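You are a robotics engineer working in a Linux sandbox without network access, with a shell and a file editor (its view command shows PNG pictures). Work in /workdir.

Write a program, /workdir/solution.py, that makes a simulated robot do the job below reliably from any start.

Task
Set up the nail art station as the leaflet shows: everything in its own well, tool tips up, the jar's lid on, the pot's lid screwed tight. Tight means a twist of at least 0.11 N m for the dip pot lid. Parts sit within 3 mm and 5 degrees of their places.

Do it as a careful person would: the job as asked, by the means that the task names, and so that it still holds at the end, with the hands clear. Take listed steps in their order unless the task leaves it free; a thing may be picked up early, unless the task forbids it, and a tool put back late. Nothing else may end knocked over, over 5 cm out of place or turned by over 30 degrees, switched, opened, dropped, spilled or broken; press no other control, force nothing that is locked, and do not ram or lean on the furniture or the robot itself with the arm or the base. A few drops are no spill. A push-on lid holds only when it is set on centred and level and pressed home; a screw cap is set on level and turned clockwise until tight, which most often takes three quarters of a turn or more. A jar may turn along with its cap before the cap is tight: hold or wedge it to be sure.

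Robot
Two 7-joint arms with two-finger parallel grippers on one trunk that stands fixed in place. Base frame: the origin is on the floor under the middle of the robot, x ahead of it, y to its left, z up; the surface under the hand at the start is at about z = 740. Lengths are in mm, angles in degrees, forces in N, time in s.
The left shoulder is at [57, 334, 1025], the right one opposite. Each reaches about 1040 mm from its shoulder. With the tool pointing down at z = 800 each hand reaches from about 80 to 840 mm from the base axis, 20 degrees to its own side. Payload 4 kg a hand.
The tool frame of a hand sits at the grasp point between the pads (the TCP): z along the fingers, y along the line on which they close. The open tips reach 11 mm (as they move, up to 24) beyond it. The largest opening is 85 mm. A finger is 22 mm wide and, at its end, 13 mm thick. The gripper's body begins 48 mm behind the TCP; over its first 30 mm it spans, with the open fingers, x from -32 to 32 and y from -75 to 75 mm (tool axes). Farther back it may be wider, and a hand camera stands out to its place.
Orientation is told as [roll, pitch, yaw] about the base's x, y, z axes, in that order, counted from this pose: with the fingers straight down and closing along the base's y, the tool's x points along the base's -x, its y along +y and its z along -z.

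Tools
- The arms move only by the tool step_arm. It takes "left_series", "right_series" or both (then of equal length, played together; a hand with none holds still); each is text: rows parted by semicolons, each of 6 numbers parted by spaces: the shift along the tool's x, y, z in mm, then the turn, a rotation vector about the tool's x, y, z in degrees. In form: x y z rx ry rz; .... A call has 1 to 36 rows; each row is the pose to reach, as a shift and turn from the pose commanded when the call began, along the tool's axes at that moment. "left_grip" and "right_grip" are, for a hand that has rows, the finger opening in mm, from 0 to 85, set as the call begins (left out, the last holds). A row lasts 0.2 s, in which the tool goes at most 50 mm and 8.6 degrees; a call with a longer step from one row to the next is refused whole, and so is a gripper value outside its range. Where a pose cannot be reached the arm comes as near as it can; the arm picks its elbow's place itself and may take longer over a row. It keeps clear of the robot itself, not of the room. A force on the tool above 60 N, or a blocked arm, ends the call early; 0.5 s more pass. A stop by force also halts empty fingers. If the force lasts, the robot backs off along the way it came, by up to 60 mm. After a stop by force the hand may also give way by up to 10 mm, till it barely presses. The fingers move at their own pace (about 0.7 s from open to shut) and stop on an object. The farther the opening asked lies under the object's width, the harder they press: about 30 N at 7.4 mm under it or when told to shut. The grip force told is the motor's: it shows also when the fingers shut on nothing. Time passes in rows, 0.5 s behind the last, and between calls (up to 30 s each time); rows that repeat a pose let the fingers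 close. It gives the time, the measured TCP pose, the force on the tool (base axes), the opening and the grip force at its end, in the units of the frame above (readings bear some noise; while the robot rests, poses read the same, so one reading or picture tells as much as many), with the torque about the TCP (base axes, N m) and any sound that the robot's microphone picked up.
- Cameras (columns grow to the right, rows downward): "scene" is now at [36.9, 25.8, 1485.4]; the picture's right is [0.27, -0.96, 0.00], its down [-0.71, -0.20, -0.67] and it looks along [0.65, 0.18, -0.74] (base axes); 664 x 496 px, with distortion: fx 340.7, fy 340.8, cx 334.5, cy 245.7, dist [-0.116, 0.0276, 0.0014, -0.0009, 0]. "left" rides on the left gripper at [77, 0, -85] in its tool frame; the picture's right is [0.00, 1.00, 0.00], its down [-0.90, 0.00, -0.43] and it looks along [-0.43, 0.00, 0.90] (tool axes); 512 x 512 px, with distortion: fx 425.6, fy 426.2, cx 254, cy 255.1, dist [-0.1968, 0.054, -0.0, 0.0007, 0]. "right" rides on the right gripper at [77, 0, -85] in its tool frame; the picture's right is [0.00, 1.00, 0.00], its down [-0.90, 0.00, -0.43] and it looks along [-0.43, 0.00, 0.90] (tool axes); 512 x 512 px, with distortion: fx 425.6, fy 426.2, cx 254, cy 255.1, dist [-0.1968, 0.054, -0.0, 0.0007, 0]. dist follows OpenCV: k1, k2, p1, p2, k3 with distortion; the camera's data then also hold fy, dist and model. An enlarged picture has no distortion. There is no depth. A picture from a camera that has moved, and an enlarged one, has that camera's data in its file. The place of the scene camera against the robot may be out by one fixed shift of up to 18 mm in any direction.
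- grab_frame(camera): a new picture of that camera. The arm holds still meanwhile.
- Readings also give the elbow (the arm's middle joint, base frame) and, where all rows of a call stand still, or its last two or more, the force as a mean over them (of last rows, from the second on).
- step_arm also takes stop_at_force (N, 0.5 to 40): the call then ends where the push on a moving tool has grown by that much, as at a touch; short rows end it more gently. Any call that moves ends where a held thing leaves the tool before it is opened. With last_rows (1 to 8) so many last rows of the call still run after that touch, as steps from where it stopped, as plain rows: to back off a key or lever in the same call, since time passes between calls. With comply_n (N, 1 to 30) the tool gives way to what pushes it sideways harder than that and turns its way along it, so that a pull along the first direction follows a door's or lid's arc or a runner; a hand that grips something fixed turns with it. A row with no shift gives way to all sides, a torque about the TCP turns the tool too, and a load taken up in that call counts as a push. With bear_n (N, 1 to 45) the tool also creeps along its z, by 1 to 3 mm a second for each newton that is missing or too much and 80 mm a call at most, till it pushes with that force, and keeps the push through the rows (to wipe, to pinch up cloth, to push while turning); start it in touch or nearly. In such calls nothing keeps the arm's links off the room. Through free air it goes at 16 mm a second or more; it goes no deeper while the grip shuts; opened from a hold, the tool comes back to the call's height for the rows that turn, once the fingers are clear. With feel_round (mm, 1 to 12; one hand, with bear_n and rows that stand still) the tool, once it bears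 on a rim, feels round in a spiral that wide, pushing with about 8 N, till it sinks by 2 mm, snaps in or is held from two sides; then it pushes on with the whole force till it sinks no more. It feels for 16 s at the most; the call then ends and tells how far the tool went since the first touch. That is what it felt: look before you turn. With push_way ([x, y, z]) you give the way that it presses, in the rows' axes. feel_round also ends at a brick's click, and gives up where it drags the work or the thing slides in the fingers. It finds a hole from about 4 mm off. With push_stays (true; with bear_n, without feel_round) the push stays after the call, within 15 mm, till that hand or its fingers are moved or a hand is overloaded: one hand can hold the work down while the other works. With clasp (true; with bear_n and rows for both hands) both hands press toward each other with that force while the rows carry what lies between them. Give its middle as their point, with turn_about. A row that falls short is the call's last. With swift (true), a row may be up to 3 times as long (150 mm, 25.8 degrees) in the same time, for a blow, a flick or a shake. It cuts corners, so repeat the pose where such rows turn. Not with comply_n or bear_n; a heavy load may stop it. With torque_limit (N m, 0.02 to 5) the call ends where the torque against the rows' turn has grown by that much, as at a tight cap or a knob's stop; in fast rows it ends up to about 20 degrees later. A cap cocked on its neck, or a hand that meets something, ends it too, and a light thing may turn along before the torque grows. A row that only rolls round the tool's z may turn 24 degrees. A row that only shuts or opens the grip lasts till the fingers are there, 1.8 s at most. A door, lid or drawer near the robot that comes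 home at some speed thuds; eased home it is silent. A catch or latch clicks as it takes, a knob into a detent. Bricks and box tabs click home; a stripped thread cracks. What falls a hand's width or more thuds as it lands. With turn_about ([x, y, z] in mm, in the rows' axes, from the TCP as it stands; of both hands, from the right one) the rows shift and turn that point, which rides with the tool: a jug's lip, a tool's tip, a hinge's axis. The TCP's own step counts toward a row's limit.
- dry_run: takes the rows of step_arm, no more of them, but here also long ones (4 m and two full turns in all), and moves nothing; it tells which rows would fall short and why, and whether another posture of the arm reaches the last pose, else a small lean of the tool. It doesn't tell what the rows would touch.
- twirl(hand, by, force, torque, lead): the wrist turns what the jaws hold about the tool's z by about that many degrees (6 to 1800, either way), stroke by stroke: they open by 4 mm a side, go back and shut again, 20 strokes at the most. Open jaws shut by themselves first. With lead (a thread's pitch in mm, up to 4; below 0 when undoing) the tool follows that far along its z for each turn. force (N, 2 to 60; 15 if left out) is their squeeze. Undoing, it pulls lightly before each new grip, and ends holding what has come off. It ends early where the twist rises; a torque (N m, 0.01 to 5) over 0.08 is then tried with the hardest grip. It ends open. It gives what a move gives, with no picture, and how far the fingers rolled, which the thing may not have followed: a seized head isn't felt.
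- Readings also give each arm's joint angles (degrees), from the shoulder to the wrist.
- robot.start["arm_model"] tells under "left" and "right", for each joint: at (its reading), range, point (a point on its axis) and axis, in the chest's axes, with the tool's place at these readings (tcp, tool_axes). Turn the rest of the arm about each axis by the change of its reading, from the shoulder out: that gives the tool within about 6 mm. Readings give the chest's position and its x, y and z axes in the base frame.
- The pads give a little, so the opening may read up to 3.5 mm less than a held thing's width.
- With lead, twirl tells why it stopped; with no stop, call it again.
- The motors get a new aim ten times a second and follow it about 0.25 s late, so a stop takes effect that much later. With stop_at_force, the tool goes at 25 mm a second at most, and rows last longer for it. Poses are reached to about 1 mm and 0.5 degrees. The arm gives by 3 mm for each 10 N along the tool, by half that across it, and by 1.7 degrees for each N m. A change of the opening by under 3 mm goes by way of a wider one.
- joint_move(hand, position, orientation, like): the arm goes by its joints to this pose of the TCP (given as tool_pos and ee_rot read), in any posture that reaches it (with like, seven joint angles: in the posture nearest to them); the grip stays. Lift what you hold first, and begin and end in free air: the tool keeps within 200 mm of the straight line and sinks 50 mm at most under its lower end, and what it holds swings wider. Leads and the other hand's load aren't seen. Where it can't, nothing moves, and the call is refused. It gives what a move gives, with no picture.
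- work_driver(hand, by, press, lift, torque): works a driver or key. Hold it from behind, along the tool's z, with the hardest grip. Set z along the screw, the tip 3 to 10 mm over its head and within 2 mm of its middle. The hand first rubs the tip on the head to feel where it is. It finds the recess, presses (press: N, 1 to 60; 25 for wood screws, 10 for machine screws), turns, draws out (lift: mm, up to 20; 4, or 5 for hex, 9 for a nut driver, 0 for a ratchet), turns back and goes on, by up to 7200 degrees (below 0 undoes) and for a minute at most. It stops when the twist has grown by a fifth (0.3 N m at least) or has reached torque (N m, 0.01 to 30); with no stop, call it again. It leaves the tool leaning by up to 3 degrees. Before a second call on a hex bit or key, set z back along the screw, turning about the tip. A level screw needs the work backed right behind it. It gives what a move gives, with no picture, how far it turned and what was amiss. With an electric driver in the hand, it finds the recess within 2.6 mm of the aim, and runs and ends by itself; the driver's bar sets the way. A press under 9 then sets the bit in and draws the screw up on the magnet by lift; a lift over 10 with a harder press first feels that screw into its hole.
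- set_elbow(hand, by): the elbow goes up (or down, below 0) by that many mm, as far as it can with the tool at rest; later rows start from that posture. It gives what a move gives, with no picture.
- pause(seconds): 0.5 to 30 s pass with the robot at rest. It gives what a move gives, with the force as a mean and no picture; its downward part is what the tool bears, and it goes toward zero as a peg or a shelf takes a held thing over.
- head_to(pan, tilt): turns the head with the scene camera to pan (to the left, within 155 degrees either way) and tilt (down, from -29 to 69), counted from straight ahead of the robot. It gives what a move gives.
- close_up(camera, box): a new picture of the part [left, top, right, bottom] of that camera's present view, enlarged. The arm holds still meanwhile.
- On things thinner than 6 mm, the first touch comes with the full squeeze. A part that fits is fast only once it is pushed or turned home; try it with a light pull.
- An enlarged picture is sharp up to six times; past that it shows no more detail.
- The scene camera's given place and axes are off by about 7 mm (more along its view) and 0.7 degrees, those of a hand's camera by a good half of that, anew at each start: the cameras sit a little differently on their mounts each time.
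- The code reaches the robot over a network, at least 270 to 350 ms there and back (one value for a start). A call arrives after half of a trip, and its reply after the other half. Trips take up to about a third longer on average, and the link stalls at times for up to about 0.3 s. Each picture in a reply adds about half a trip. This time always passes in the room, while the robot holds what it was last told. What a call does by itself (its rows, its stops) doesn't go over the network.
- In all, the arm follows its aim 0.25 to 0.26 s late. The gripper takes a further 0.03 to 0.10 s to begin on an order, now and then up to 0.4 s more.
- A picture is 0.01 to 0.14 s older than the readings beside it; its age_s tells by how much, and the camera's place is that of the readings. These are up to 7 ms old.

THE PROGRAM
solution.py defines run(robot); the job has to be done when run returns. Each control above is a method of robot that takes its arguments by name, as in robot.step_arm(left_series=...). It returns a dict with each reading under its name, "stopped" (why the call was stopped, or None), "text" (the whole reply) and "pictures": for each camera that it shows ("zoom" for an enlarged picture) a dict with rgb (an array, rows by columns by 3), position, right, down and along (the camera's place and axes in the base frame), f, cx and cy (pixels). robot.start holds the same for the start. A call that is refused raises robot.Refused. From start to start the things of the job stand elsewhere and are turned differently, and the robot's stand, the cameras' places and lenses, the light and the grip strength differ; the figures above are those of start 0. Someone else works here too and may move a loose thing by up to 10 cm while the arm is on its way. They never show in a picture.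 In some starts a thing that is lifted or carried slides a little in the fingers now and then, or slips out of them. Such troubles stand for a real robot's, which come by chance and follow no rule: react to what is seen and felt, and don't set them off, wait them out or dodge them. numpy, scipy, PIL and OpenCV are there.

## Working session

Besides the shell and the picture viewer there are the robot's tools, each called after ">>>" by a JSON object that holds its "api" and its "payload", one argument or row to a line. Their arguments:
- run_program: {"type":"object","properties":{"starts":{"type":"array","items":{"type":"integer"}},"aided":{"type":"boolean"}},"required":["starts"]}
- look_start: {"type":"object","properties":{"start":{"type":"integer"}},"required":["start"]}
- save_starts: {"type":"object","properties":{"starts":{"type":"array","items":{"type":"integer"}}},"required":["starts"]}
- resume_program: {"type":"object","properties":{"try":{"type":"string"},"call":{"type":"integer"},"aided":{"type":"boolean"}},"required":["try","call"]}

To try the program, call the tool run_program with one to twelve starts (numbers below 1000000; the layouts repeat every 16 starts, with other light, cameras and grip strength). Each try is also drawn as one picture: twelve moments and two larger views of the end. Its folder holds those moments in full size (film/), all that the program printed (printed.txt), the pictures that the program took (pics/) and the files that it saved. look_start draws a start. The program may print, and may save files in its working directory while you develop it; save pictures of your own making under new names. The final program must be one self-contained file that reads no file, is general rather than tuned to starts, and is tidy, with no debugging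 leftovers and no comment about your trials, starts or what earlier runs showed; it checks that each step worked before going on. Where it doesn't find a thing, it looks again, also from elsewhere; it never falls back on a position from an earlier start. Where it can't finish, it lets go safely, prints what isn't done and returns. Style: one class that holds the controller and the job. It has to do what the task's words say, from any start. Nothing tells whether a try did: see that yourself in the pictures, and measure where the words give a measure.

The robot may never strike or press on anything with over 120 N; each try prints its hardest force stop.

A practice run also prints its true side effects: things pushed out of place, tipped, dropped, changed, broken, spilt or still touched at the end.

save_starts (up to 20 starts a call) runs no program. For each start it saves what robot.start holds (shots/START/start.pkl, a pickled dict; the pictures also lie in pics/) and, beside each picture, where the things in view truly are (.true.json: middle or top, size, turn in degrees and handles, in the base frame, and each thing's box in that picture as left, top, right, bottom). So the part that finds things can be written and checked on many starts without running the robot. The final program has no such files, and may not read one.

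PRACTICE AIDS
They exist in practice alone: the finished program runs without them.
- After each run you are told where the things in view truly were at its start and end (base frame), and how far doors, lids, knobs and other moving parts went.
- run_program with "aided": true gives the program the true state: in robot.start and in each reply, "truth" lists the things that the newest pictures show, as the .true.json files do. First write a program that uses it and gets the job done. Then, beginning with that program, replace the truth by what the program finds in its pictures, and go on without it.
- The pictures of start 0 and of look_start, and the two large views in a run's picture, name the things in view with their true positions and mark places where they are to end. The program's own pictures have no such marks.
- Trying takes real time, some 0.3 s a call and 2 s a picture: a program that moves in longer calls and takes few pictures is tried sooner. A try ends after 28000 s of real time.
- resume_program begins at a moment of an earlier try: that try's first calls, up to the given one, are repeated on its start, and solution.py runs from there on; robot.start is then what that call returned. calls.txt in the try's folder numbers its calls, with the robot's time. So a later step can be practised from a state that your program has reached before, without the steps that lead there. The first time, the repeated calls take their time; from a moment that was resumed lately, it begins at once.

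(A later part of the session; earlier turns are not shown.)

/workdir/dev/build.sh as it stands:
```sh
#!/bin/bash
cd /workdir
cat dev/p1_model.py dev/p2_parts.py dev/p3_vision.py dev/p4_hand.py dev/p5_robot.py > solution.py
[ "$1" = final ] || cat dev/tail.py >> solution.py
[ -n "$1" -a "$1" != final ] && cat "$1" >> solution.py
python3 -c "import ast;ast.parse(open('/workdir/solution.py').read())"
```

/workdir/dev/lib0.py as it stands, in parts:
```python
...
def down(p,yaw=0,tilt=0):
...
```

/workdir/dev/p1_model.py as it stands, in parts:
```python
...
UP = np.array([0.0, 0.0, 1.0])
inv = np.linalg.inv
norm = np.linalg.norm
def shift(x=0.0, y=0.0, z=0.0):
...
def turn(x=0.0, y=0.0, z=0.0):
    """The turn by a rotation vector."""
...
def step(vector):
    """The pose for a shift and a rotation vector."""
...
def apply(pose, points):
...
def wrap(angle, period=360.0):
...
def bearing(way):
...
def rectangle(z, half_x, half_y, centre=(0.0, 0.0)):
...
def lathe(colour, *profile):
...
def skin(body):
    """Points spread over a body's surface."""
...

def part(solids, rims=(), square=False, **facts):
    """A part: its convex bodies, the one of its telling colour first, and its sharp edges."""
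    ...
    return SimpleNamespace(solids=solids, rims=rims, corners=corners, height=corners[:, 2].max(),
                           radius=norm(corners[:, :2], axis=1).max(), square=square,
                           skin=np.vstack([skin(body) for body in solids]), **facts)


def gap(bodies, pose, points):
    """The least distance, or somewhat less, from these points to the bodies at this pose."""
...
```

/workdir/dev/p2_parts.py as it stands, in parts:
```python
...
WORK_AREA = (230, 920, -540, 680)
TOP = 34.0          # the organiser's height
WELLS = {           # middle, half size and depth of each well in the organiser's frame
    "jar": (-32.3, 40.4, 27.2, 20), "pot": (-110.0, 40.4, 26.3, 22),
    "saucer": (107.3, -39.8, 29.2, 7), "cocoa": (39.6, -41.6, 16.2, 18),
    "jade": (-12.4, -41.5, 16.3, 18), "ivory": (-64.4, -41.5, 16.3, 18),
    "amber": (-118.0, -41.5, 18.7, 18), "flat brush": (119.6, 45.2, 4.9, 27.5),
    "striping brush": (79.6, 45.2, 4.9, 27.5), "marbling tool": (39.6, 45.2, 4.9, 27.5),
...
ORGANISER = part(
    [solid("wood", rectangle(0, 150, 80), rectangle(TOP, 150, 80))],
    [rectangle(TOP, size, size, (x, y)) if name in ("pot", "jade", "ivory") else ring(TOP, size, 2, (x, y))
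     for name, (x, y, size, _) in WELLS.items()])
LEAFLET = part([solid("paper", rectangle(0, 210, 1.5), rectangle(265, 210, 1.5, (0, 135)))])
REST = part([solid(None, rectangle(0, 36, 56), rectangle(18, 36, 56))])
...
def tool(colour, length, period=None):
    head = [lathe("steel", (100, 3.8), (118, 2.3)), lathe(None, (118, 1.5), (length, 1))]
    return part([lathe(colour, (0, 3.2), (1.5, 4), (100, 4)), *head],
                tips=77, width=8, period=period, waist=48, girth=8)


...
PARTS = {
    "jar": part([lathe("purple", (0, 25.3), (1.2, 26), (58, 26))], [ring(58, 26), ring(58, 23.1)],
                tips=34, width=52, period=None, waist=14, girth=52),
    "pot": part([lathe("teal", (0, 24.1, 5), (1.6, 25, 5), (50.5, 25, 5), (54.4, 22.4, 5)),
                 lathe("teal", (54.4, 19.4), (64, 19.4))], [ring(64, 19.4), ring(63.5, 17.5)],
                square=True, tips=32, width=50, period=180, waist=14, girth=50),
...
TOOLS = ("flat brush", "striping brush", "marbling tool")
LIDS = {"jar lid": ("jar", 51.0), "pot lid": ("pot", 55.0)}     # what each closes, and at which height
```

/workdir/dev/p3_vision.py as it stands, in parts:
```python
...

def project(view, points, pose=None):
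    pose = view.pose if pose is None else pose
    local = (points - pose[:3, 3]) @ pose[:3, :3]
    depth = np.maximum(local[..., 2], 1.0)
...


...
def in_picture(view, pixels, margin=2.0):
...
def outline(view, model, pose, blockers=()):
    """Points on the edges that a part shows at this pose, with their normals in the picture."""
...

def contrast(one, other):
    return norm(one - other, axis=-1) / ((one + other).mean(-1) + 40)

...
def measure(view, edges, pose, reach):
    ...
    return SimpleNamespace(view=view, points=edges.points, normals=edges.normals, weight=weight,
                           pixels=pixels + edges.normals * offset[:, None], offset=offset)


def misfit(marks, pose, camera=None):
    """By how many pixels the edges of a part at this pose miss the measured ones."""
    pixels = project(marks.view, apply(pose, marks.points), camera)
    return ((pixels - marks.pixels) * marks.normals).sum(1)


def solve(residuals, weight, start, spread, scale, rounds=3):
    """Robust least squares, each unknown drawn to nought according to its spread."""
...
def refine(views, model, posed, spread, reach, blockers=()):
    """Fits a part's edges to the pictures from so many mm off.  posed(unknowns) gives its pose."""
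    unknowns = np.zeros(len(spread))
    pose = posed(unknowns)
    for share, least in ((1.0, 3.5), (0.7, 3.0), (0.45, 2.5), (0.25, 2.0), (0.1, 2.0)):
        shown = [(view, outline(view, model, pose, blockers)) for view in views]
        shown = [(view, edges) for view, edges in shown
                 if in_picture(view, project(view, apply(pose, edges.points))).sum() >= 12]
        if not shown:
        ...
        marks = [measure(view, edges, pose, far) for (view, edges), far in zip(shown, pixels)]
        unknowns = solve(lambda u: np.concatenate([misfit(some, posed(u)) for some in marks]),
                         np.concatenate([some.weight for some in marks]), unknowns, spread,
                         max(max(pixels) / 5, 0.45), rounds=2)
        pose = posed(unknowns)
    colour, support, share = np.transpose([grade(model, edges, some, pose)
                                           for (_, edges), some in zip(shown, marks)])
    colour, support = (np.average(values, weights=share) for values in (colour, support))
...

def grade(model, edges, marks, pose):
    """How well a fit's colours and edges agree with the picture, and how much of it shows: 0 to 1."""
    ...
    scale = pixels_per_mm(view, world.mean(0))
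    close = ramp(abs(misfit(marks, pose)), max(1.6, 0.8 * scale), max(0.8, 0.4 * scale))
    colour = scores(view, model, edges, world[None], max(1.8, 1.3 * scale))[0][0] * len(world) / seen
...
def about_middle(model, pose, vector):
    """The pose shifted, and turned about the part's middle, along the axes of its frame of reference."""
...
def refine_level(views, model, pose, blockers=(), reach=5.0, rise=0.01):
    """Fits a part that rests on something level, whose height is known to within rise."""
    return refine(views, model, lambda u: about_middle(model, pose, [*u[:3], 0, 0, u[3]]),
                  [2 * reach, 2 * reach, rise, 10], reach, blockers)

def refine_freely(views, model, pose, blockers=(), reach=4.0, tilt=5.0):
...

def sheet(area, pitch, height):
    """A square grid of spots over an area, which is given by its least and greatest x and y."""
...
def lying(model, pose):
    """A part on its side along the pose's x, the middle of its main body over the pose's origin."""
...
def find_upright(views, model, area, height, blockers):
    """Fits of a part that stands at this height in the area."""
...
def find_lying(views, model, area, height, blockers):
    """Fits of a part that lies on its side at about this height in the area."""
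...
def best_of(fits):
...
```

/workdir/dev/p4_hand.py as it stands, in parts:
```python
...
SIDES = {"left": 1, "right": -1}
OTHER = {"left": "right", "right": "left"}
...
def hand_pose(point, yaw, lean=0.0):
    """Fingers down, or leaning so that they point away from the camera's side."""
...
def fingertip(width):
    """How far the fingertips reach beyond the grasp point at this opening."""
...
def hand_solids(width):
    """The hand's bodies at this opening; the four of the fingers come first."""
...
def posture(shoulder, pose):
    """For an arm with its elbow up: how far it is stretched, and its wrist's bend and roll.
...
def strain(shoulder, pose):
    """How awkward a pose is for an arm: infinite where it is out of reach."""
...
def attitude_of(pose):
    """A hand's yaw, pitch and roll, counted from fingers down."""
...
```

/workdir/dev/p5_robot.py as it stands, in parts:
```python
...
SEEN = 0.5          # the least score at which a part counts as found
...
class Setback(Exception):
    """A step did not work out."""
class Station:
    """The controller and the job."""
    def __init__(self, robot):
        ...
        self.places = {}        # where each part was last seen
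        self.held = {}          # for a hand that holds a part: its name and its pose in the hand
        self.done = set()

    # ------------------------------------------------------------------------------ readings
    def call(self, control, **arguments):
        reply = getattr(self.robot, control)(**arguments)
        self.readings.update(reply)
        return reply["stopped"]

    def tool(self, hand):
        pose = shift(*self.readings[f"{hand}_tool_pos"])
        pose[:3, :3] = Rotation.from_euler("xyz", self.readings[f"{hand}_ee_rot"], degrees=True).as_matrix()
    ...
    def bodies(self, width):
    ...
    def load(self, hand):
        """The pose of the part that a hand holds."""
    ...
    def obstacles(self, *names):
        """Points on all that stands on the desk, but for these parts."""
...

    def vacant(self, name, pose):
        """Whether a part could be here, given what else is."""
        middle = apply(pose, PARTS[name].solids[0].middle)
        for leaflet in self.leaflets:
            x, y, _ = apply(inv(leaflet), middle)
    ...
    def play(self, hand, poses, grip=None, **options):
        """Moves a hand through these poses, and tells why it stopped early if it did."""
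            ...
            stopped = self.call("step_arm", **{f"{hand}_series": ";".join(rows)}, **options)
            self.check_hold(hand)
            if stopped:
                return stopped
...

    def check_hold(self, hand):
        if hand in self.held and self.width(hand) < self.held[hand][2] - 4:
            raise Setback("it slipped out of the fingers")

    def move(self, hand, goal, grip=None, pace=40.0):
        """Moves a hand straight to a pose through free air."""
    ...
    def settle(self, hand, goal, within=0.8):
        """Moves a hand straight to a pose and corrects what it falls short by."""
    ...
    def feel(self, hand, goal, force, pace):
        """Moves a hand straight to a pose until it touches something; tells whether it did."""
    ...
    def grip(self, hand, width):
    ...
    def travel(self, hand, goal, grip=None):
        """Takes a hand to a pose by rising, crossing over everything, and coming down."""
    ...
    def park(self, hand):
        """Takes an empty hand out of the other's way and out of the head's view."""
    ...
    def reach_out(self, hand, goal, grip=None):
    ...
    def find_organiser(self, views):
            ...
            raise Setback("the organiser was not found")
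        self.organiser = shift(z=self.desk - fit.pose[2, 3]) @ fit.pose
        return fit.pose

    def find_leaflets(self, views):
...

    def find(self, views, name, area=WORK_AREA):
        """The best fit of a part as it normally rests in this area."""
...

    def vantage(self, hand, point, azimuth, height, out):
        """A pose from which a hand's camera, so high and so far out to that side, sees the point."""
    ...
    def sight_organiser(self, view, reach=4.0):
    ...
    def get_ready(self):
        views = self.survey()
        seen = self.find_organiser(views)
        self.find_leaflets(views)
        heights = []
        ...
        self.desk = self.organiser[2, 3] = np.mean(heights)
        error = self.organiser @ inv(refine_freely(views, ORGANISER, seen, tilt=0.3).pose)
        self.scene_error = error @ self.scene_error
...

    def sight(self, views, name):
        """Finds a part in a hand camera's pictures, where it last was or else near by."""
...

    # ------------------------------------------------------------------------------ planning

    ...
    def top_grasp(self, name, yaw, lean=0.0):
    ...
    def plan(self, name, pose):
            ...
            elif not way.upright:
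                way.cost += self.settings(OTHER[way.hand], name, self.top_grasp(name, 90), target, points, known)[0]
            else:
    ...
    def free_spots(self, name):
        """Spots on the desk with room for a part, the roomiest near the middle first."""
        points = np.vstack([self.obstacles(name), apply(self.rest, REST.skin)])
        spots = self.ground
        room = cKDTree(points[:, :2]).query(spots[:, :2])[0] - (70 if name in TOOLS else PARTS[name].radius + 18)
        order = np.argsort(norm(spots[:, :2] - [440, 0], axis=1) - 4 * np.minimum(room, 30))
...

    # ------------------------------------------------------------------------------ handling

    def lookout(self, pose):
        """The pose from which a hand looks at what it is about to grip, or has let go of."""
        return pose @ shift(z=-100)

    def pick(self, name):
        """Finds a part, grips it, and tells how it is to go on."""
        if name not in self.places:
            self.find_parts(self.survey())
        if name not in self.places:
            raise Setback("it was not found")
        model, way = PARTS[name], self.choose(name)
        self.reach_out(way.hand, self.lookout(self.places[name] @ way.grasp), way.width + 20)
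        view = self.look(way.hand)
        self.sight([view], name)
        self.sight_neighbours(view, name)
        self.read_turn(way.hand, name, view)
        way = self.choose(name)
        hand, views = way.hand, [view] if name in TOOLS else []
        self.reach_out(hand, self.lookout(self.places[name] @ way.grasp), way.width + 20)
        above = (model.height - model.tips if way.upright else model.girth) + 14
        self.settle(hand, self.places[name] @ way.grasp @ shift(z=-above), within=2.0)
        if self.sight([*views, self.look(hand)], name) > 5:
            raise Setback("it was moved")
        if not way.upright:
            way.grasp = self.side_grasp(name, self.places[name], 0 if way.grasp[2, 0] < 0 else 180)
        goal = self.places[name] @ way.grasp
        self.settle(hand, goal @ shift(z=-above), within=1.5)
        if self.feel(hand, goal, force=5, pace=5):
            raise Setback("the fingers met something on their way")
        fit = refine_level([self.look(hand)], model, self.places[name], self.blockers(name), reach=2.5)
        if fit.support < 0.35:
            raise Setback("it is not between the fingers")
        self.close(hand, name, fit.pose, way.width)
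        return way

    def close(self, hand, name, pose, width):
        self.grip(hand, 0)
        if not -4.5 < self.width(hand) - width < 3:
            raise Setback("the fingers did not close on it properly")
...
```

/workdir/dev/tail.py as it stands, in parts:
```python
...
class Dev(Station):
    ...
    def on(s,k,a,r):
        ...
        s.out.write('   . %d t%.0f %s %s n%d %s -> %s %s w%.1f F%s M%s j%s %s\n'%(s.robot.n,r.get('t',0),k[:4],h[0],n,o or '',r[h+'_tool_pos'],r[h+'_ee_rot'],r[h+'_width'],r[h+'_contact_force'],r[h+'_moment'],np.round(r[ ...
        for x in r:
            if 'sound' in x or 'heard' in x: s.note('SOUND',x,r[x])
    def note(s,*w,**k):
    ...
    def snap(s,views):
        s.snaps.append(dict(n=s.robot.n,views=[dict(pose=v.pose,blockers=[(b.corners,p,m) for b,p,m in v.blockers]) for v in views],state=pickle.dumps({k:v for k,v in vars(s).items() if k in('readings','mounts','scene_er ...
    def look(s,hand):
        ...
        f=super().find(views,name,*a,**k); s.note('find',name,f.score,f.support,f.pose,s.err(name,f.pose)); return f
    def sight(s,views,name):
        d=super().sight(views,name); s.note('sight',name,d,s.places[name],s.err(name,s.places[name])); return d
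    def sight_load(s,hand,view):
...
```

View /tmp/a.png

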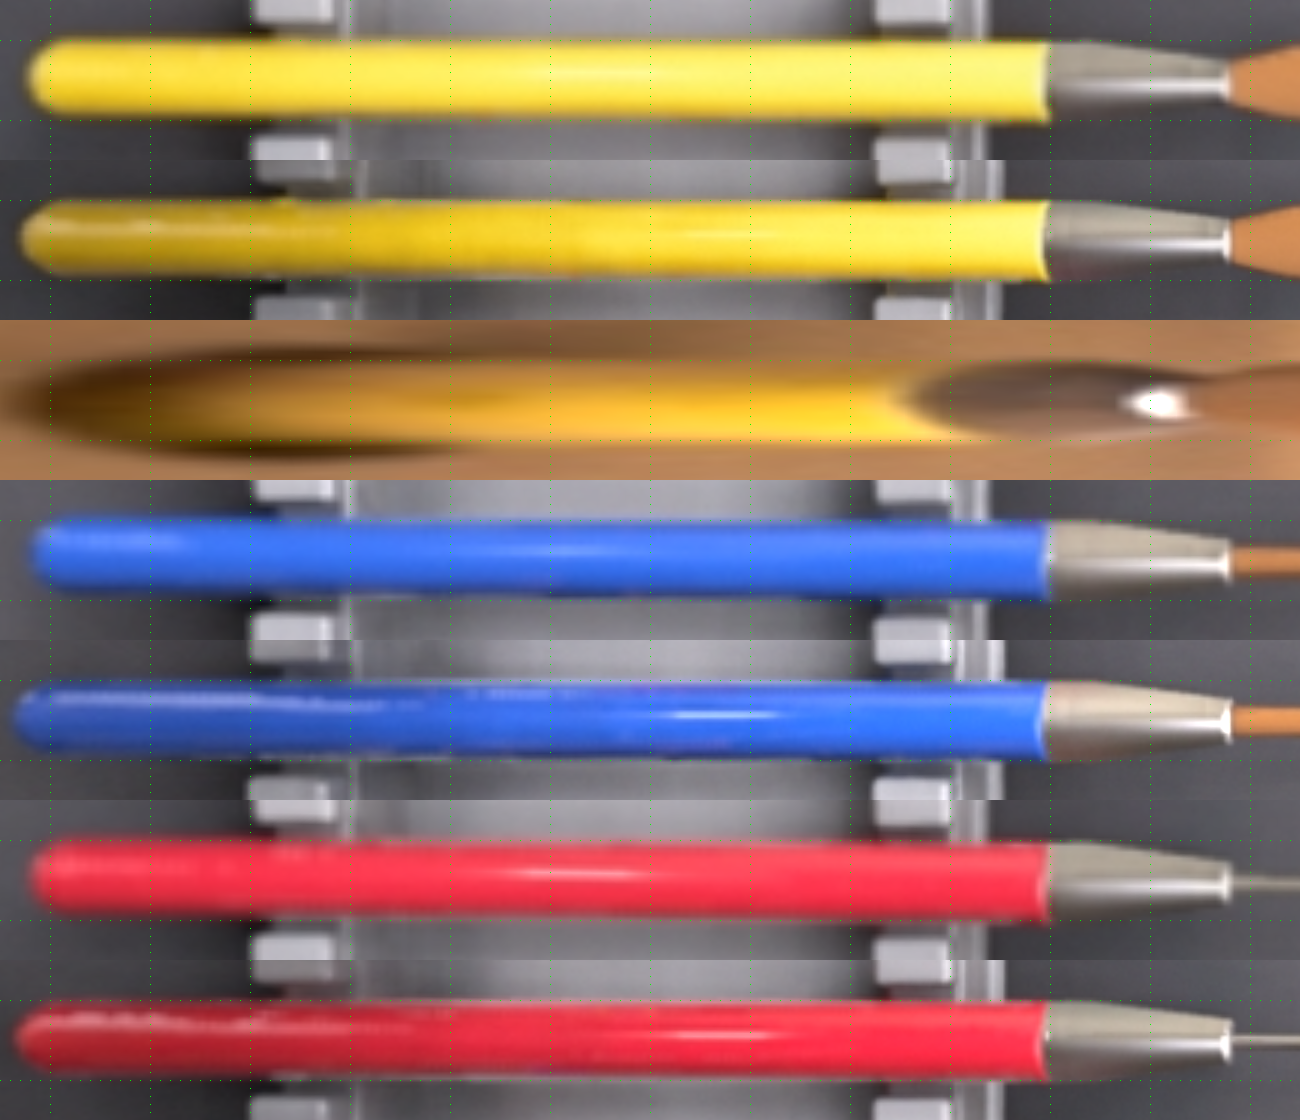

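```bash
cd /workdir; python3 - <<'EOF'
p='dev/p3_vision.py'; s=open(p).read()
s=s.replace('''    """Fits a part's edges to the pictures from so many mm off.  posed(unknowns) gives its pose."""
    unknowns = np.zeros(len(spread))
    pose = posed(unknowns)
''','''    """Fits a part's edges to the pictures from so many mm off.  posed(unknowns) gives its pose.

    One more unknown stands for how much thinner or thicker blur and shading make the part look.
    """
    unknowns = np.zeros(len(spread) + 1)
    pose = posed(unknowns[:-1])
''')
s=s.replace('''        unknowns = solve(lambda u: np.concatenate([misfit(some, posed(u)) for some in marks]),
                         np.concatenate([some.weight for some in marks]), unknowns, spread,
                         max(max(pixels) / 5, 0.45), rounds=2)
        pose = posed(unknowns)
    colour, support, share = np.transpose([grade(model, edges, some, pose)
''','''        unknowns = solve(lambda u: np.concatenate([misfit(some, posed(u[:-1]), u[-1]) for some in marks]),
                         np.concatenate([some.weight for some in marks]), unknowns, [*spread, 0.2],
                         max(max(pixels) / 5, 0.45), rounds=2)
        pose = posed(unknowns[:-1])
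    colour, support, share = np.transpose([grade(model, edges, some, pose, np.clip(unknowns[-1], -0.8, 0.8))
''')
s=s.replace('''def misfit(marks, pose, camera=None):
    """By how many pixels the edges of a part at this pose miss the measured ones."""
    pixels = project(marks.view, apply(pose, marks.points), camera)
    return ((pixels - marks.pixels) * marks.normals).sum(1)
''','''def misfit(marks, pose, swell):
    """By how many pixels the edges of a part at this pose, with its outline swollen, miss the measured ones."""
    pixels = project(marks.view, apply(pose, marks.points))
    return ((pixels - marks.pixels) * marks.normals).sum(1) + swell * marks.outer
''')
s=s.replace('''pixels=pixels + edges.normals * offset[:, None], offset=offset)''','''pixels=pixels + edges.normals * offset[:, None], outer=edges.owners >= 0)''')
s=s.replace("def grade(model, edges, marks, pose):","def grade(model, edges, marks, pose, swell):").replace("abs(misfit(marks, pose))","abs(misfit(marks, pose, swell))")
s=s.replace('''def project(view, points, pose=None):
    pose = view.pose if pose is None else pose
    local = (points - pose[:3, 3]) @ pose[:3, :3]''','''def project(view, points):
    local = (points - view.pose[:3, 3]) @ view.pose[:3, :3]''')
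s=s.replace('''    return refine(views, model, lambda u: about_middle(model, pose, [*u[:3], 0, 0, u[3]]),
                  [2 * reach, 2 * reach, rise, 10], reach, blockers)''','''    swivel = 10 if model.square or abs(pose[2, 2]) < 0.99 else 0.01
    return refine(views, model, lambda u: about_middle(model, pose, [*u[:3], 0, 0, u[3]]),
                  [2 * reach, 2 * reach, rise, swivel], reach, blockers)''')
open(p,'w').write(s)
p='dev/p2_parts.py'; s=open(p).read()
s=s.replace('''     for name, (x, y, size, _) in WELLS.items()])''','''     for name, (x, y, size, _) in WELLS.items()], square=True)''')
s=s.replace('''rectangle(265, 210, 1.5, (0, 135)))])''','''rectangle(265, 210, 1.5, (0, 135)))], square=True)''')
s=s.replace('''head = [lathe("steel", (100, 3.8), (118, 2.3))''','''head = [lathe("steel", (100, 3.9), (105, 3.8), (118, 2.3))''').replace("(0, 3.2), (1.5, 4), (100, 4)","(0, 2.8), (2, 3.9), (100, 3.9)")
open(p,'w').write(s)
EOF
cat > dev/t13.py <<'EOF'
exec(open('/workdir/dev/v.py').read())
run='010_start1'; ims=[]
for s in snaps(run):
    if s['n'] in (263,266,269,321,324,327,383,387,390):
        st,(v,)=restore(run,s); n='flat brush' if s['n']<300 else 'striping brush' if s['n']<350 else 'marbling tool'; t=s['truth'][n]; m=PARTS[n]
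        p=true_poses([t])[n]
        out=[]
        for dz in (0,-14,14):
            eye=v.pose[:3,3]; mid=apply(p,[0,0,60]); d=(mid-eye)/(mid-eye)[2]*dz
            f=refine_level([v],m,shift(*d)@p,reach=8,rise=15); out.append((apply(f.pose,[0,0,m.height/2])-t['centre']).round(1).tolist()+[round(float(f.support),2)])
        f=refine_level([v],m,p); out.append((apply(f.pose,[0,0,m.height/2])-t['centre']).round(1).tolist()+[round(float(f.support),2)])
        print(s['n'],out)
EOF
python3 dev/t13.py
```

```text
263 [[0.2, 0.4, 0.3, 0.91], [0.2, 0.4, 0.3, 0.9], [0.2, 0.4, 0.3, 0.9], [0.1, 0.4, 0.0, 0.91]]
266 [[-0.1, 0.0, 0.1, 0.91], [-0.6, -0.1, -0.4, 0.9], [3.5, 1.0, 3.8, 0.72], [-0.1, 0.0, 0.0, 0.92]]
269 [[-0.6, -0.2, 0.1, 0.95], [-2.6, -0.7, -1.6, 0.79], [7.1, 1.7, 6.4, 0.68], [-0.6, -0.2, 0.0, 0.95]]
321 [[-0.2, 0.7, -0.1, 0.82], [-0.2, 0.7, -0.1, 0.81], [-0.2, 0.7, -0.1, 0.82], [-0.2, 0.6, -0.0, 0.79]]
324 [[-0.6, -0.3, 0.7, 0.87], [-2.3, -0.6, -7.1, 0.8], [-0.6, -0.3, 0.7, 0.88], [-0.7, -0.4, 0.0, 0.84]]
327 [[-0.5, 0.5, 0.0, 0.95], [-5.8, -0.7, -4.3, 0.82], [0.8, 0.8, 1.1, 0.73], [-0.5, 0.5, 0.0, 0.94]]
383 [[-0.4, 0.4, -0.1, 0.94], [-0.4, 0.4, 0.0, 0.94], [-0.4, 0.4, -0.0, 0.94], [-0.4, 0.4, 0.0, 0.94]]
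387 [[-0.2, -0.7, 0.5, 0.94], [-1.5, -0.9, -4.9, 0.83], [-0.1, -0.7, 0.5, 0.95], [-0.3, -0.7, 0.0, 0.93]]
390 [[-0.1, 0.4, 0.5, 0.95], [-0.8, 0.4, -2.2, 0.88], [3.6, 1.3, 3.5, 0.72], [-0.2, 0.4, 0.0, 0.95]]
```

```bash
cd /workdir; python3 - <<'EOF'
p='dev/p5_robot.py'; s=open(p).read()
def between(a,b): 
    i=s.index(a); j=s.index(b,i); return s[i:j]
def rep(old,new):
    global s
    assert s.count(old)==1,(s.count(old),old)
    s=s.replace(old,new)
rep('''        reply = getattr(self.robot, control)(**arguments)
        self.readings.update(reply)
''','''        try:
            reply = getattr(self.robot, control)(**arguments)
        except self.robot.Refused as refusal:
            raise Setback(f"a move was refused: {refusal}") from refusal
        self.readings.update(reply)
''')
rep('''        self.done = set()
''','''        self.seated = set()     # the parts that have been put in their places
        self.mirages = []       # parts that the head took to be where a hand then did not find them
''')
s=s.replace('self.done','self.seated')
rep(between('    def find(self, views, name','    def vantage('),'''    def find(self, views, name, area=WORK_AREA, fallen=False):
        """The best fit of a part in this area, as it normally rests or however it may have fallen."""
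        model, blockers, fits = PARTS[name], self.blockers(name), []
        heights = [self.desk, self.desk + TOP] if fallen else [self.desk]
        if name in TOOLS:
            heights = [self.desk + 14, *heights] if self.rest is not None else [self.desk + 14]
        for height in heights:
            found = [] if name in TOOLS else find_upright(views, model, area, height, blockers)
            if name in TOOLS or fallen and model.girth:
                found += find_lying(views, model, area, height, blockers)
            fits += [fit for fit in found if self.vacant(name, fit.pose, raised=height > self.desk + 20)]
        return best_of(fits)

    def find_parts(self, views):
        """Finds the parts that are not yet in place; the most telling ones go first."""
        names = ("jar", "pot", "pot lid", "amber", "jade", "cocoa", *TOOLS, "ivory", "saucer", "jar lid")
        names = [name for name in names if name not in self.seated]
        for name in names:
            self.places.pop(name, None)
        for name in names:
            fit = self.find(views, name)
            if fit.score > SEEN - 0.05 and not any(other == name and norm((pose - fit.pose)[:3, 3]) < 10
                                                   for other, pose in self.mirages):
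                self.places[name] = fit.pose

    def resurvey(self):
        """New pictures from the head; the organiser is followed if they show it elsewhere."""
        views = self.survey()
        fit = refine_level(views, ORGANISER, self.organiser, self.blockers("organiser"))
        if fit.support < 0.5:
            self.follow(self.find_organiser(views))
        return views

    def seek(self, name):
        """Looks for a part with the head, and then with the hands from above, all over the desk."""
        self.find_parts(self.resurvey())
        near = self.last_seen.get(name, self.organiser)[:3, 3] * [1, 1, 0] + self.desk * UP
        spots = sheet(np.array(WORK_AREA) + [130, -80, 150, -50], 190, self.desk).reshape(-1, 3)
        for spot in sorted([near, *spots], key=lambda spot: norm(spot - near)):
            if name in self.places:
                return
            hand = "left" if spot[1] > 0 else "right"
            pose = self.vantage(hand, spot, bearing(self.shoulders[hand] - spot), 330, 40)
            if pose is not None:
                self.reach_out(hand, pose, grip=85)
                fit = self.find([self.look(hand)], name, around(spot, 170), fallen=True)
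                if fit.score > SEEN + 0.1:
                    self.places[name] = fit.pose
        if name not in self.places:
            raise Setback("it was not found")

''')
rep('''        self.held = {} ''','''        self.last_seen = {}     # the same for parts that have gone missing
        self.held = {} ''')
rep('''    def vacant(self, name, pose):
        """Whether a part could be here, given what else is."""
        middle = apply(pose, PARTS[name].solids[0].middle)
''','''    def vacant(self, name, pose, raised):
        """Whether a part could be here, given what else is; if raised, it would be on the organiser."""
        middle = apply(pose, PARTS[name].solids[0].middle)
        if raised and (abs(apply(inv(self.organiser), middle)[:2]) > [150, 80]).any():
            return False
''')
rep('''        self.organiser = shift(z=self.desk - fit.pose[2, 3]) @ fit.pose
        return fit.pose
''','''        return shift(z=self.desk - fit.pose[2, 3]) @ fit.pose
''')
rep('''        seen = self.find_organiser(views)
''','''        seen = self.organiser = self.find_organiser(views)
''')
rep('''refine_freely(views, ORGANISER, seen, tilt=0.3).pose''','''refine_freely(views, ORGANISER, seen, reach=6, tilt=0.3).pose''')
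rep(between('    def sight(self, views, name)','    # ------------------------------------------------------------------------------ planning'),'''    def lose(self, name, pose):
        self.places.pop(name, None)
        self.seated.discard(name)
        self.last_seen[name] = pose

    def sight(self, view, name):
        """Finds a part in a hand camera's picture, where it last was or near by; tells how far off."""
        model, last, blockers = PARTS[name], self.places[name], self.blockers(name)
        rise = 5 if name in TOOLS else 0.01
        fit = refine_level([view], model, last, blockers, rise=rise)
        for reach in (20, 140):
            if fit.score < SEEN + 0.15:
                area = around(apply(last, model.solids[0].middle), reach + 60 * (name in TOOLS))
                fit = best_of([fit, self.find([view], name, area)])
        if fit.score < SEEN:
            self.lose(name, last)
            self.mirages.append((name, last))
            raise Setback("it is not where it was")
        self.places[name] = fit.pose
        return norm((fit.pose - last)[:3, 3])

    def sight_neighbours(self, view, name):
        """Brings the places of the loose parts round a part up to date."""
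        for other, pose in list(self.places.items()):
            if other == name or other in self.seated or norm((pose - self.places[name])[:2, 3]) > 200:
                continue
            model, blockers = PARTS[other], self.blockers(other)
            fit = refine_level([view], model, pose, blockers, reach=7)
            if fit.score < 0.25 and shown_share(view, model, pose, blockers) > 0.6:
                fit = self.find([view], other, around(apply(pose, model.solids[0].middle), 170))
            if fit.score > SEEN + 0.1:
                self.places[other] = fit.pose

    def read_turn(self, view, name):
        """Finds which way the saucer's dots or the open pot's labels face."""
        if name == "saucer" or name == "pot" and "pot lid" not in self.seated:
            by = (dots_turn if name == "saucer" else slit_turn)(view, self.places[name])
            if by is None:
                raise Setback("it cannot be seen which way it faces")
            self.places[name] = self.places[name] @ turn(z=by)

    def sight_load(self, hand, view):
        """Finds how a part sits in the fingers, which it may have slid in."""
        name, inside, width = self.held[hand]
        model, tool, blockers = PARTS[name], self.tool(hand), self.blockers(name)
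        pads = shift(z=fingertip(width) - 10)

        def fit_from(first, spread, reach):
            return refine([view], model, lambda u: tool @ pads @ step(first + u) @ inv(pads) @ inside,
                          spread, reach, blockers)

        fit = fit_from(np.zeros(6), [0.8, 0.5, 0.5, 0.3, 0.3, 1], 2.0)
        slid = max((fit_from(np.array([0, 0, out, 0, swing, 0]), [3, 0.5, 3, 0.3, 5, 1], 3.0)
                    for out, swing in ((0, 0), (5, 0), (10, 0), (2, 9), (2, -9))), key=lambda fit: fit.support)
        if slid.support > fit.support + 0.12:
            fit = slid
        if fit.support > 0.35:
            self.held[hand] = name, inv(tool) @ fit.pose, width

''')
rep("self.top_grasp(name, 90), target","self.top_grasp(name, 0), target")
rep('''        points = np.vstack([self.obstacles(name), apply(self.rest, REST.skin)])
        spots = self.ground
''','''        points, spots = self.obstacles(), self.ground
''')
s=s[:s.index('    # ------------------------------------------------------------------------------ handling')]+'''    # ------------------------------------------------------------------------------ handling

    def lookout(self, pose):
        """The pose from which a hand looks at what it is about to grip, or has let go of."""
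        return pose @ shift(z=-100)

    def pick(self, name):
        """Finds a part, grips it, and tells how it is to go on."""
        if name not in self.places:
            self.seek(name)
        model, way = PARTS[name], self.choose(name)
        self.reach_out(way.hand, self.lookout(self.places[name] @ way.grasp), way.width + 20)
        view = self.look(way.hand)
        self.sight(view, name)
        self.sight_neighbours(view, name)
        self.read_turn(view, name)
        way = self.choose(name)
        hand, above = way.hand, (model.height - model.tips if way.upright else model.girth) + 14
        self.reach_out(hand, self.lookout(self.places[name] @ way.grasp), way.width + 20)
        self.settle(hand, self.places[name] @ way.grasp @ shift(z=-above), within=2.0)
        if self.sight(self.look(hand), name) > 5:
            raise Setback("it was moved")
        if not way.upright:
            way.grasp = self.side_grasp(name, self.places[name], 0 if way.grasp[2, 0] < 0 else 180)
        goal = self.places[name] @ way.grasp
        self.settle(hand, goal @ shift(z=-above), within=1.5)
        if self.feel(hand, goal, force=5, pace=5):
            raise Setback("the fingers met something on their way")
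        fit = refine_level([self.look(hand)], model, self.places[name], self.blockers(name), reach=2.5)
        if fit.support < 0.35:
            raise Setback("it is not between the fingers")
        self.close(hand, name, fit.pose, way.width)
        return way

    def close(self, hand, name, pose, width):
        """Shuts the fingers on a part at this pose; they centre it between them."""
        self.grip(hand, 0)
        if not -4.5 < self.width(hand) - width < 3:
            raise Setback("the fingers did not close on it properly")
        inside = inv(self.tool(hand)) @ pose
        gripped = apply(inside, [0, 0, apply(inv(inside), [0, 0, fingertip(width) - 8])[2]])
        aligned = turn(*np.degrees(np.cross(inside[:3, 2], inside[:3, 2] * [1, 0, 1])))
        inside = shift(*gripped * [1, 0, 1]) @ aligned @ shift(*-gripped) @ inside
        self.held[hand] = name, inside, self.width(hand)
        self.places.pop(name, None)

    def release(self, hand):
        """Opens the fingers as far as there is room, and draws them back."""
        self.places[self.held[hand][0]] = self.load(hand)
        name, _, width = self.held.pop(hand)
        points = self.obstacles(name, *(lid for lid in LIDS if LIDS[lid][0] == name))
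        more = next((by for by in (24, 17) if gap(self.bodies(width + by), self.tool(hand), points) > 4), 10)
        self.grip(hand, width + more)
        self.withdraw(hand)

    def withdraw(self, hand):
        self.move(hand, self.lookout(self.tool(hand)), pace=25)

    def set_down(self, hand, pose):
        """Sets a held part down on the desk."""
        self.reach_out(hand, shift(z=40) @ pose @ inv(self.held[hand][1]))
        self.sight_load(hand, self.look(hand))
        goal = pose @ inv(self.held[hand][1])
        self.settle(hand, shift(z=20) @ goal, within=2.0)
        if not self.feel(hand, shift(z=4) @ goal, force=3, pace=4):
            self.feel(hand, shift(z=-6) @ goal, force=3, pace=1.5)
        self.release(hand)

    def put_aside(self, hand):
        """Sets a held part down on a free spot; a tool that is held by its end is laid down."""
        name, inside, width = self.held[hand]
        model, points, axis = PARTS[name], self.obstacles(), inside[:3, 2]
        lean = 0 if abs(axis[0]) > 0.9 else -70 if name in TOOLS else np.degrees(np.arctan2(-axis[0], -axis[2]))
        for spot, yaw in product(self.free_spots(name)[:60], range(0, 360, 30)):
            pose = hand_pose([0, 0, 0], yaw, lean) @ inside
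            corners = apply(pose, model.corners)
            pose = shift(*(spot - [*corners[:, :2].mean(0), corners[:, 2].min()])) @ pose
            if self.cost_of(hand, pose @ inv(inside), width + 20, points) < 40:
                self.set_down(hand, pose)
                if name in TOOLS and lean:
                    self.lose(name, pose)
                return
        raise Setback("there is no room to set it down")

    def hand_over(self, giver):
        """Passes a part that is held across to the other hand, which takes it by its upper end.

        The two hands close at right angles, so that between them they centre it both ways.
        """
        taker, side = OTHER[giver], SIDES[giver]
        name, inside, _ = self.held[giver]
        model, way = PARTS[name], np.sign(inside[0, 2])
        self.travel(giver, hand_pose([450, 70 * side, self.desk + 225], 90 * side * way, -45 * way))
        self.sight_load(giver, self.look(giver))
        pose = self.load(giver)
        across = bearing(self.tool(giver)[:3, 2] @ pose[:3, :3])
        goal = min((pose @ self.top_grasp(name, across + yaw) for yaw in (90, -90)),
                   key=lambda goal: strain(self.shoulders[taker], goal))
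        self.travel(taker, goal @ shift(z=model.tips - model.height - 50), grip=model.width + 26)
        self.settle(taker, goal @ shift(z=model.tips - model.height - 10), within=1.5)
        if self.feel(taker, goal, force=5, pace=5):
            raise Setback("the hands met")
        self.settle(taker, goal, within=0.9)
        self.grip(giver, 0)
        self.close(taker, name, self.load(giver), model.width)
        del self.held[giver]
        self.grip(giver, model.girth + 24)
        self.move(giver, self.tool(giver) @ shift(z=-80), pace=25)
        self.park(giver)
        return taker

    def follow(self, organiser):
        """Takes note of the organiser's new pose; what stands in it has gone along."""
        for name in self.seated & set(self.places):
            self.places[name] = organiser @ inv(self.organiser) @ self.places[name]
        self.organiser = organiser

    def line_up(self, hand, rim):
        """Holds a part over its place and looks at both; gives the part's pose in that place."""
        name = self.held[hand][0]
        for _ in range(3):
            cost, by = self.settings(hand, name, inv(self.held[hand][1]), self.target(name), self.obstacles())
            if cost == np.inf:
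                raise Setback("it cannot be set in its place as it is held")
            over = shift(z=rim + 45) @ self.target(name) @ turn(z=by)
            self.reach_out(hand, over @ inv(self.held[hand][1]))
            view = self.look(hand)
            self.sight_load(hand, view)
            try:
                self.follow(self.sight_organiser(view))
            except Setback:
                self.resurvey()
                continue
            if norm((self.target(name) - self.load(hand))[:2, 3]) < 12:
                if name in LIDS:
                    self.sight_vessel(view, LIDS[name][0])
                return self.target(name) @ turn(z=by)
        raise Setback("it could not be lined up with its place")

    def sight_vessel(self, view, name):
        fit = refine_level([view], PARTS[name], self.places[name], self.blockers(name), reach=2.5)
        if fit.support < 0.4:
            raise Setback(f"the {name} was not seen")
        self.places[name] = fit.pose

    def lower(self, hand, place, rim, seat):
        """Lowers a held part gently until it touches; tells how far over its place it is then."""
        goal = place @ inv(self.held[hand][1])
        if self.load(hand)[2, 3] - place[2, 3] > rim + 12:
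            self.settle(hand, shift(z=rim + 30) @ goal, within=4.0)
            if self.feel(hand, shift(z=rim + 3) @ goal, force=4, pace=5):
                return self.load(hand)[2, 3] - place[2, 3]
        self.settle(hand, shift(z=rim + 3) @ goal, within=0.7)
        heights = [rim + 1.5]
        while heights[-1] > seat - 5:
            heights.append(heights[-1] - (4 if seat + 6 < heights[-1] < rim - 4 else 1.5))
        start = shift(z=goal[2, 3] - self.tool(hand)[2, 3]) @ self.tool(hand)
        self.play(hand, [shift(z=height) @ start for height in heights], stop_at_force=4)
        return self.load(hand)[2, 3] - place[2, 3]

    def insert(self, hand, rim, seat=0.0):
        """Finds a held part's way in: over its place, it rests at seat when it is in, and at rim if not."""
        for reach, count in ((0, 2), (1.2, 4), (2.2, 7), (1.2, 4), (3.0, 9)):
            place = self.line_up(hand, rim)
            for index in range(count + 1):
                nudge = apply(turn(z=360 * index / count), [reach * (index > 0), 0, 0])
                height = self.lower(hand, shift(*nudge) @ place, rim, seat)
                if height < (rim + seat) / 2:
                    return height
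                if height > rim + 2:
                    name, inside, width = self.held[hand]
                    sunk = inv(self.tool(hand)) @ shift(z=rim - height) @ self.load(hand)
                    self.held[hand] = name, sunk, width
        raise Setback("it did not go in")

    def press(self, hand, force):
        """Pushes a held part down until it bears with this force."""
        self.feel(hand, shift(z=-14) @ self.tool(hand), force=force, pace=1.2)

    def screw(self, hand):
        """Sets the pot's lid on its thread and turns it until the twist is well over what counts as tight."""
        self.insert(hand, rim=8.4, seat=4.6)
        self.play(hand, [self.tool(hand)] * 5, bear_n=6)
        self.places["pot lid"] = self.load(hand)
        del self.held[hand]
        stopped = self.call("twirl", hand=hand, by=1000, force=30, torque=TIGHT, lead=PITCH)
        rolled = self.readings["fingers rolled"]
        tight = "torque asked for" in (stopped or "") and rolled > 250
        if tight:
            self.places["pot lid"] = self.target("pot lid")
        else:
            self.call("twirl", hand=hand, by=-min(rolled + 90, 720), force=40, lead=-PITCH)
        self.grip(hand, PARTS["pot lid"].width + 22)
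        self.withdraw(hand)
        if not tight:
            raise Setback("it did not screw down tight")

    # ------------------------------------------------------------------------------- the job

    def in_place(self, views, name):
        """Whether the pictures show a part in its place, however it is turned."""
        model, target = PARTS[name], self.target(name)
        first = target @ turn(z=bearing((inv(target) @ self.places[name])[:, 0]))
        fit = refine_level(views, model, first, self.blockers(name), reach=3)
        if fit.support > 0.4 and norm((fit.pose - first)[:2, 3]) < 3:
            self.places[name] = fit.pose
            return True
        return False

    def askew(self, name, pose):
        """By how much a part at this pose is turned from how the leaflet shows it."""
        period = PARTS[name].period
        return wrap(bearing((inv(self.target(name)) @ pose)[:, 0]), period) if period else 0.0

    def check(self, hand, names):
        """Looks whether these parts sit in their places."""
        view = self.look(hand)
        self.follow(self.sight_organiser(view))
        for name in names:
            if not self.in_place([view], name):
                self.seated.discard(name)
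                raise Setback(f"the {name} does not sit in its place")
            self.seated.add(name)
            self.read_turn(view, name)

    def true_up(self, name):
        """Turns a part in its well until it faces as in the leaflet."""
        for _ in range(3):
            if abs(self.askew(name, self.places[name])) < 2.8:
                return
            hand = self.pick(name).hand
            turned = self.load(hand) @ turn(z=-self.askew(name, self.load(hand)))
            self.move(hand, turned @ inv(self.held[hand][1]))
            self.release(hand)
            self.check(hand, [name])

    def put_away(self, name):
        way = self.pick(name)
        if way.relay is not None:
            self.set_down(way.hand, way.relay)
            way = self.pick(name)
        hand = way.hand if way.upright else self.hand_over(way.hand)
        if name == "pot lid":
            self.screw(hand)
            self.check(hand, [name, "pot"])
            self.true_up("pot")
            return
        height = self.insert(hand, 7 if name in LIDS else WELLS[name][3])
        if name == "jar lid" or height > 2:
            self.press(hand, 20 if name == "jar lid" else 9)
        self.release(hand)
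        self.check(hand, [name])
        self.true_up(name)

    def recover(self):
        """Frees the hands after a setback: what they hold is set down, and they go up."""
        for hand in list(self.held):
            if self.slipped(hand):
                self.lose(self.held[hand][0], self.load(hand))
                del self.held[hand]
        for hand in SIDES:
            if hand not in self.held and (self.held or self.tool(hand)[2, 3] < self.desk + 150):
                self.grip(hand, self.width(hand) + 12)
                self.withdraw(hand)
        for hand in list(self.held):
            self.put_aside(hand)

    def attempt(self, action, *arguments, tries=5):
        """Tries a step until it works; tells whether it did."""
        for _ in range(tries):
            try:
                self.recover()
                action(*arguments)
                return True
            except Setback as setback:
                self.report(arguments, setback)
        return False

    def report(self, arguments, setback):
        print(*arguments, setback)

    def run(self):
        if self.attempt(self.get_ready, tries=3):
            for name in PARTS:
                if name not in LIDS or LIDS[name][0] in self.seated:
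                    self.attempt(self.put_away, name)
        for hand in SIDES:
            self.attempt(self.park, hand)
        print("not done:", [name for name in PARTS if name not in self.seated])


def run(robot):
    Station(robot).run()
'''
rep('''    def check_hold(self, hand):
        if hand in self.held and self.width(hand) < self.held[hand][2] - 4:
            raise Setback("it slipped out of the fingers")
''','''    def slipped(self, hand):
        return hand in self.held and self.width(hand) < self.held[hand][2] - 4
''')
rep('''            self.check_hold(hand)
''','''            if self.slipped(hand):
                raise Setback("it slipped out of the fingers")
''')
rep('''LEANS = ''','''TIGHT = 0.2         # the twist, in N m, to which the pot's lid is screwed; the task asks for 0.11
PITCH = 3.0         # of the pot's thread
LEANS = ''')
open(p,'w').write(s)

p='dev/p3_vision.py'; s=open(p).read()
rep('''def contrast(one, other):''','''def shown_share(view, model, pose, blockers):
    """How much of a part at this pose would show in the picture."""
    edges = outline(view, model, pose, blockers)
    return in_picture(view, project(view, apply(pose, edges.points))).sum() / edges.whole


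def contrast(one, other):''')
rep('''def sheet(area''','''def around(point, reach):
    return point[0] - reach, point[0] + reach, point[1] - reach, point[1] + reach


def sheet(area''')
open(p,'w').write(s)
p='dev/p1_model.py'; s=open(p).read()
rep("def part(solids, rims=(), square=False, **facts):","def part(solids, rims=(), square=False, girth=None, **facts):")
rep("square=square,\n","square=square, girth=girth,\n")
open(p,'w').write(s)

p='dev/tail.py'; s=open(p).read()
rep("'places','held','done')","'places','held','seated','mirages','last_seen')")
rep("""    def sight(s,views,name):
        d=super().sight(views,name)""","""    def report(s,a,e): s.note('SETBACK',*a,str(e),'@'+'<'.join(f.name for f in traceback.extract_tb(e.__traceback__)[:0:-1]))
    def lower(s,hand,*a):
        h=super().lower(hand,*a); s.note('lower',s.held[hand][0],h,(s.load(hand)-a[0])[:2,3]); return h
    def in_place(s,views,name):
        r=super().in_place(views,name); p=s.places[name]; s.note('in place',name,r,(p-s.target(name))[:2,3],s.askew(name,p),s.err(name,p)); return r
    def close(s,hand,name,*a):
        super().close(hand,name,*a); s.note('closed',name,s.width(hand),s.err(name,s.load(hand)))
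    def sight(s,views,name):
        d=super().sight(views,name)""")
rep("""        for x in r:
""","""        if k=='twirl': s.note('twirl',r.get('fingers rolled'),r['stopped'])
        for x in r:
""")
open(p,'w').write(s)
EOF
dev/build.sh; cat dev/t11.py
```

```text
exec(open('/workdir/dev/v.py').read())
import glob
for s in range(16):
    t={}
    for f in glob.glob(f'shots/{s}/pics/*.true.json'): t.update({a['name']:a for a in json.load(open(f))['things']})
    tp=true_poses(t.values()); st=mock(s); st.organiser=tp['organiser']
    miss=[n for n in PARTS if n not in tp]
    st.places=dict((n,tp[n]) for n in PARTS if n in tp)
    r=t.get('brush rest'); st.rest=shift(*r['centre'][:2],740)@turn(z=r['yaw']+90) if r else shift(0,0,0)
    st.ground=ConvexHull(np.vstack([apply(st.organiser,ORGANISER.corners),*(p[:3,3] for p in st.places.values())])[:,:2]).equations
    out=[]
    for n in PARTS:
        t0=time.time()
        if n in tp:
          try:
            w=st.choose(n); a=attitude_of(st.places[n]@w.grasp).round()
            if w.cost>45 or w.relay is not None or a[1]: out.append('%s %s %s %.0f %s'%(n,w.hand,a[:2],w.cost,'RELAY' if w.relay is not None else ''))
          except Setback as e: out.append('%s FAIL %d'%(n,len(st.pickings(n,tp[n]))))
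        st.places[n]=st.target(n)
    print(s,miss,out)
```

```bash
cd /workdir; sed -i '/^        self.grip(giver, 0)$/d' dev/p5_robot.py; dev/build.sh; python3 - <<'EOF'
s=open('/workdir/dev/t11.py').read()
a=s.index("    st.ground=");b=s.index("\n",a)
s=s[:a]+"    st.ground=sheet((330,760,-300,560),20,740).reshape(-1,3)"+s[b:]
open('/workdir/dev/t11.py','w').write(s)
EOF
time python3 dev/t11.py
cat > dev/t14.py <<'EOF'
exec(open('/workdir/dev/v.py').read())
st=mock(1)
for name in ('flat brush','jade','jar'):
  m=PARTS[name]
  for giver in SIDES:
    for yaw in (0,180):
        side=SIDES[giver]; taker=OTHER[giver]
        p=lying(m,shift(0,0,740+14*(name in TOOLS))); inside=inv(st.side_grasp(name,p,yaw)); way=np.sign(inside[0,2])
        G=hand_pose([450,70*side,965],90*side*way,-45*way); pose=G@inside
        across=bearing(G[:3,2]@pose[:3,:3]); out=[]
        pts=np.vstack([apply(G,skin(b)) for b in hand_solids(int(m.girth))])
        for y in (90,-90):
            g=pose@st.top_grasp(name,across+y); out.append((attitude_of(g).round().tolist(),np.round(posture(st.shoulders[taker],g)).tolist(),round(gap(hand_solids(min(m.width+26,85)),g,pts),1)))
        print(name,giver,way,np.round(posture(st.shoulders[giver],G)),out)
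EOF
python3 dev/t14.py
```

```text
0 [] ['pot left [168.  15.] 44 ', 'jar lid left [150.  15.] 22 RELAY', 'pot lid right [-149.    0.] 6 RELAY', 'amber right [-158.   15.] 21 ']
1 [] []
2 [] ['saucer right [-147.   15.] 49 ', 'amber right [-161.   15.] 23 ']
3 [] []
4 [] []
5 [] []
6 [] ['pot lid right [-142.    0.] 6 RELAY', 'cocoa right [-142.   15.] 21 ']
7 [] []
8 [] ['jar left [ 39. -30.] 46 ', 'flat brush left [-175.    0.] 17 RELAY', 'marbling tool left [-175.    0.] 9 RELAY']
9 [] []
10 [] ['pot right [-81.  15.] 44 ', 'pot lid right [-157.    0.] 6 RELAY']
11 [] []
12 [] ['jar lid right [-149.    0.] 7 RELAY', 'pot lid right [-148.   30.] 37 RELAY']
13 [] ['jar left [150.  15.] 29 ', 'jar lid right [-141.   15.] 21 RELAY']
14 [] ['pot left [153.  15.] 44 ', 'jar lid left [-170.   15.] 22 RELAY', 'pot lid right [-150.    0.] 8 RELAY', 'saucer right [-32.   0.] 53 ', 'ivory right [168.  15.] 28 ', 'flat brush left [-178.    0.] 15 RELAY', 'striping brush left [-178.    0.] 19 RELAY', 'marbling tool left [-178.    0.] 6 RELAY']
15 [] ['jar lid left [143.  15.] 21 RELAY']
flat brush left -1.0 [425.  56. 237.] [([0.0, 0.0, 45.0], [451.0, 51.0, 20.0], np.float64(11.1)), ([180.0, 0.0, -45.0], [451.0, 51.0, 200.0], np.float64(11.1))]
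flat brush left 1.0 [425.  56.  57.] [([-0.0, 0.0, 45.0], [451.0, 51.0, 20.0], np.float64(11.1)), ([180.0, 0.0, -45.0], [451.0, 51.0, 200.0], np.float64(11.1))]
flat brush right -1.0 [423.  56. 123.] [([180.0, 0.0, 45.0], [453.0, 51.0, 160.0], np.float64(11.1)), ([-0.0, 0.0, -45.0], [453.0, 51.0, 340.0], np.float64(11.1))]
flat brush right 1.0 [423.  56. 303.] [([180.0, 0.0, 45.0], [453.0, 51.0, 160.0], np.float64(11.1)), ([0.0, 0.0, -45.0], [453.0, 51.0, 340.0], np.float64(11.1))]
jade left -1.0 [425.  56. 237.] [([0.0, 0.0, 45.0], [452.0, 51.0, 21.0], np.float64(9.7)), ([180.0, 0.0, -45.0], [452.0, 51.0, 201.0], np.float64(9.7))]
jade left 1.0 [425.  56.  57.] [([-0.0, 0.0, 45.0], [452.0, 51.0, 21.0], np.float64(9.7)), ([180.0, 0.0, -45.0], [452.0, 51.0, 201.0], np.float64(9.7))]
jade right -1.0 [423.  56. 123.] [([180.0, 0.0, 45.0], [453.0, 51.0, 160.0], np.float64(9.7)), ([-0.0, 0.0, -45.0], [453.0, 51.0, 340.0], np.float64(9.7))]
jade right 1.0 [423.  56. 303.] [([180.0, 0.0, 45.0], [453.0, 51.0, 160.0], np.float64(9.7)), ([0.0, 0.0, -45.0], [453.0, 51.0, 340.0], np.float64(9.7))]
jar left -1.0 [425.  56. 237.] [([0.0, 0.0, 45.0], [453.0, 50.0, 21.0], np.float64(10.4)), ([180.0, 0.0, -45.0], [453.0, 50.0, 201.0], np.float64(10.4))]
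jar left 1.0 [425.  56.  57.] [([-0.0, 0.0, 45.0], [453.0, 50.0, 21.0], np.float64(10.4)), ([180.0, 0.0, -45.0], [453.0, 50.0, 201.0], np.float64(10.4))]
jar right -1.0 [423.  56. 123.] [([180.0, 0.0, 45.0], [454.0, 50.0, 160.0], np.float64(10.4)), ([-0.0, 0.0, -45.0], [454.0, 50.0, 340.0], np.float64(10.4))]
jar right 1.0 [423.  56. 303.] [([180.0, 0.0, 45.0], [454.0, 50.0, 160.0], np.float64(10.4)), ([0.0, 0.0, -45.0], [454.0, 50.0, 340.0], np.float64(10.4))]
real	0m56.632s
user	0m56.476s
sys	0m0.124s
```

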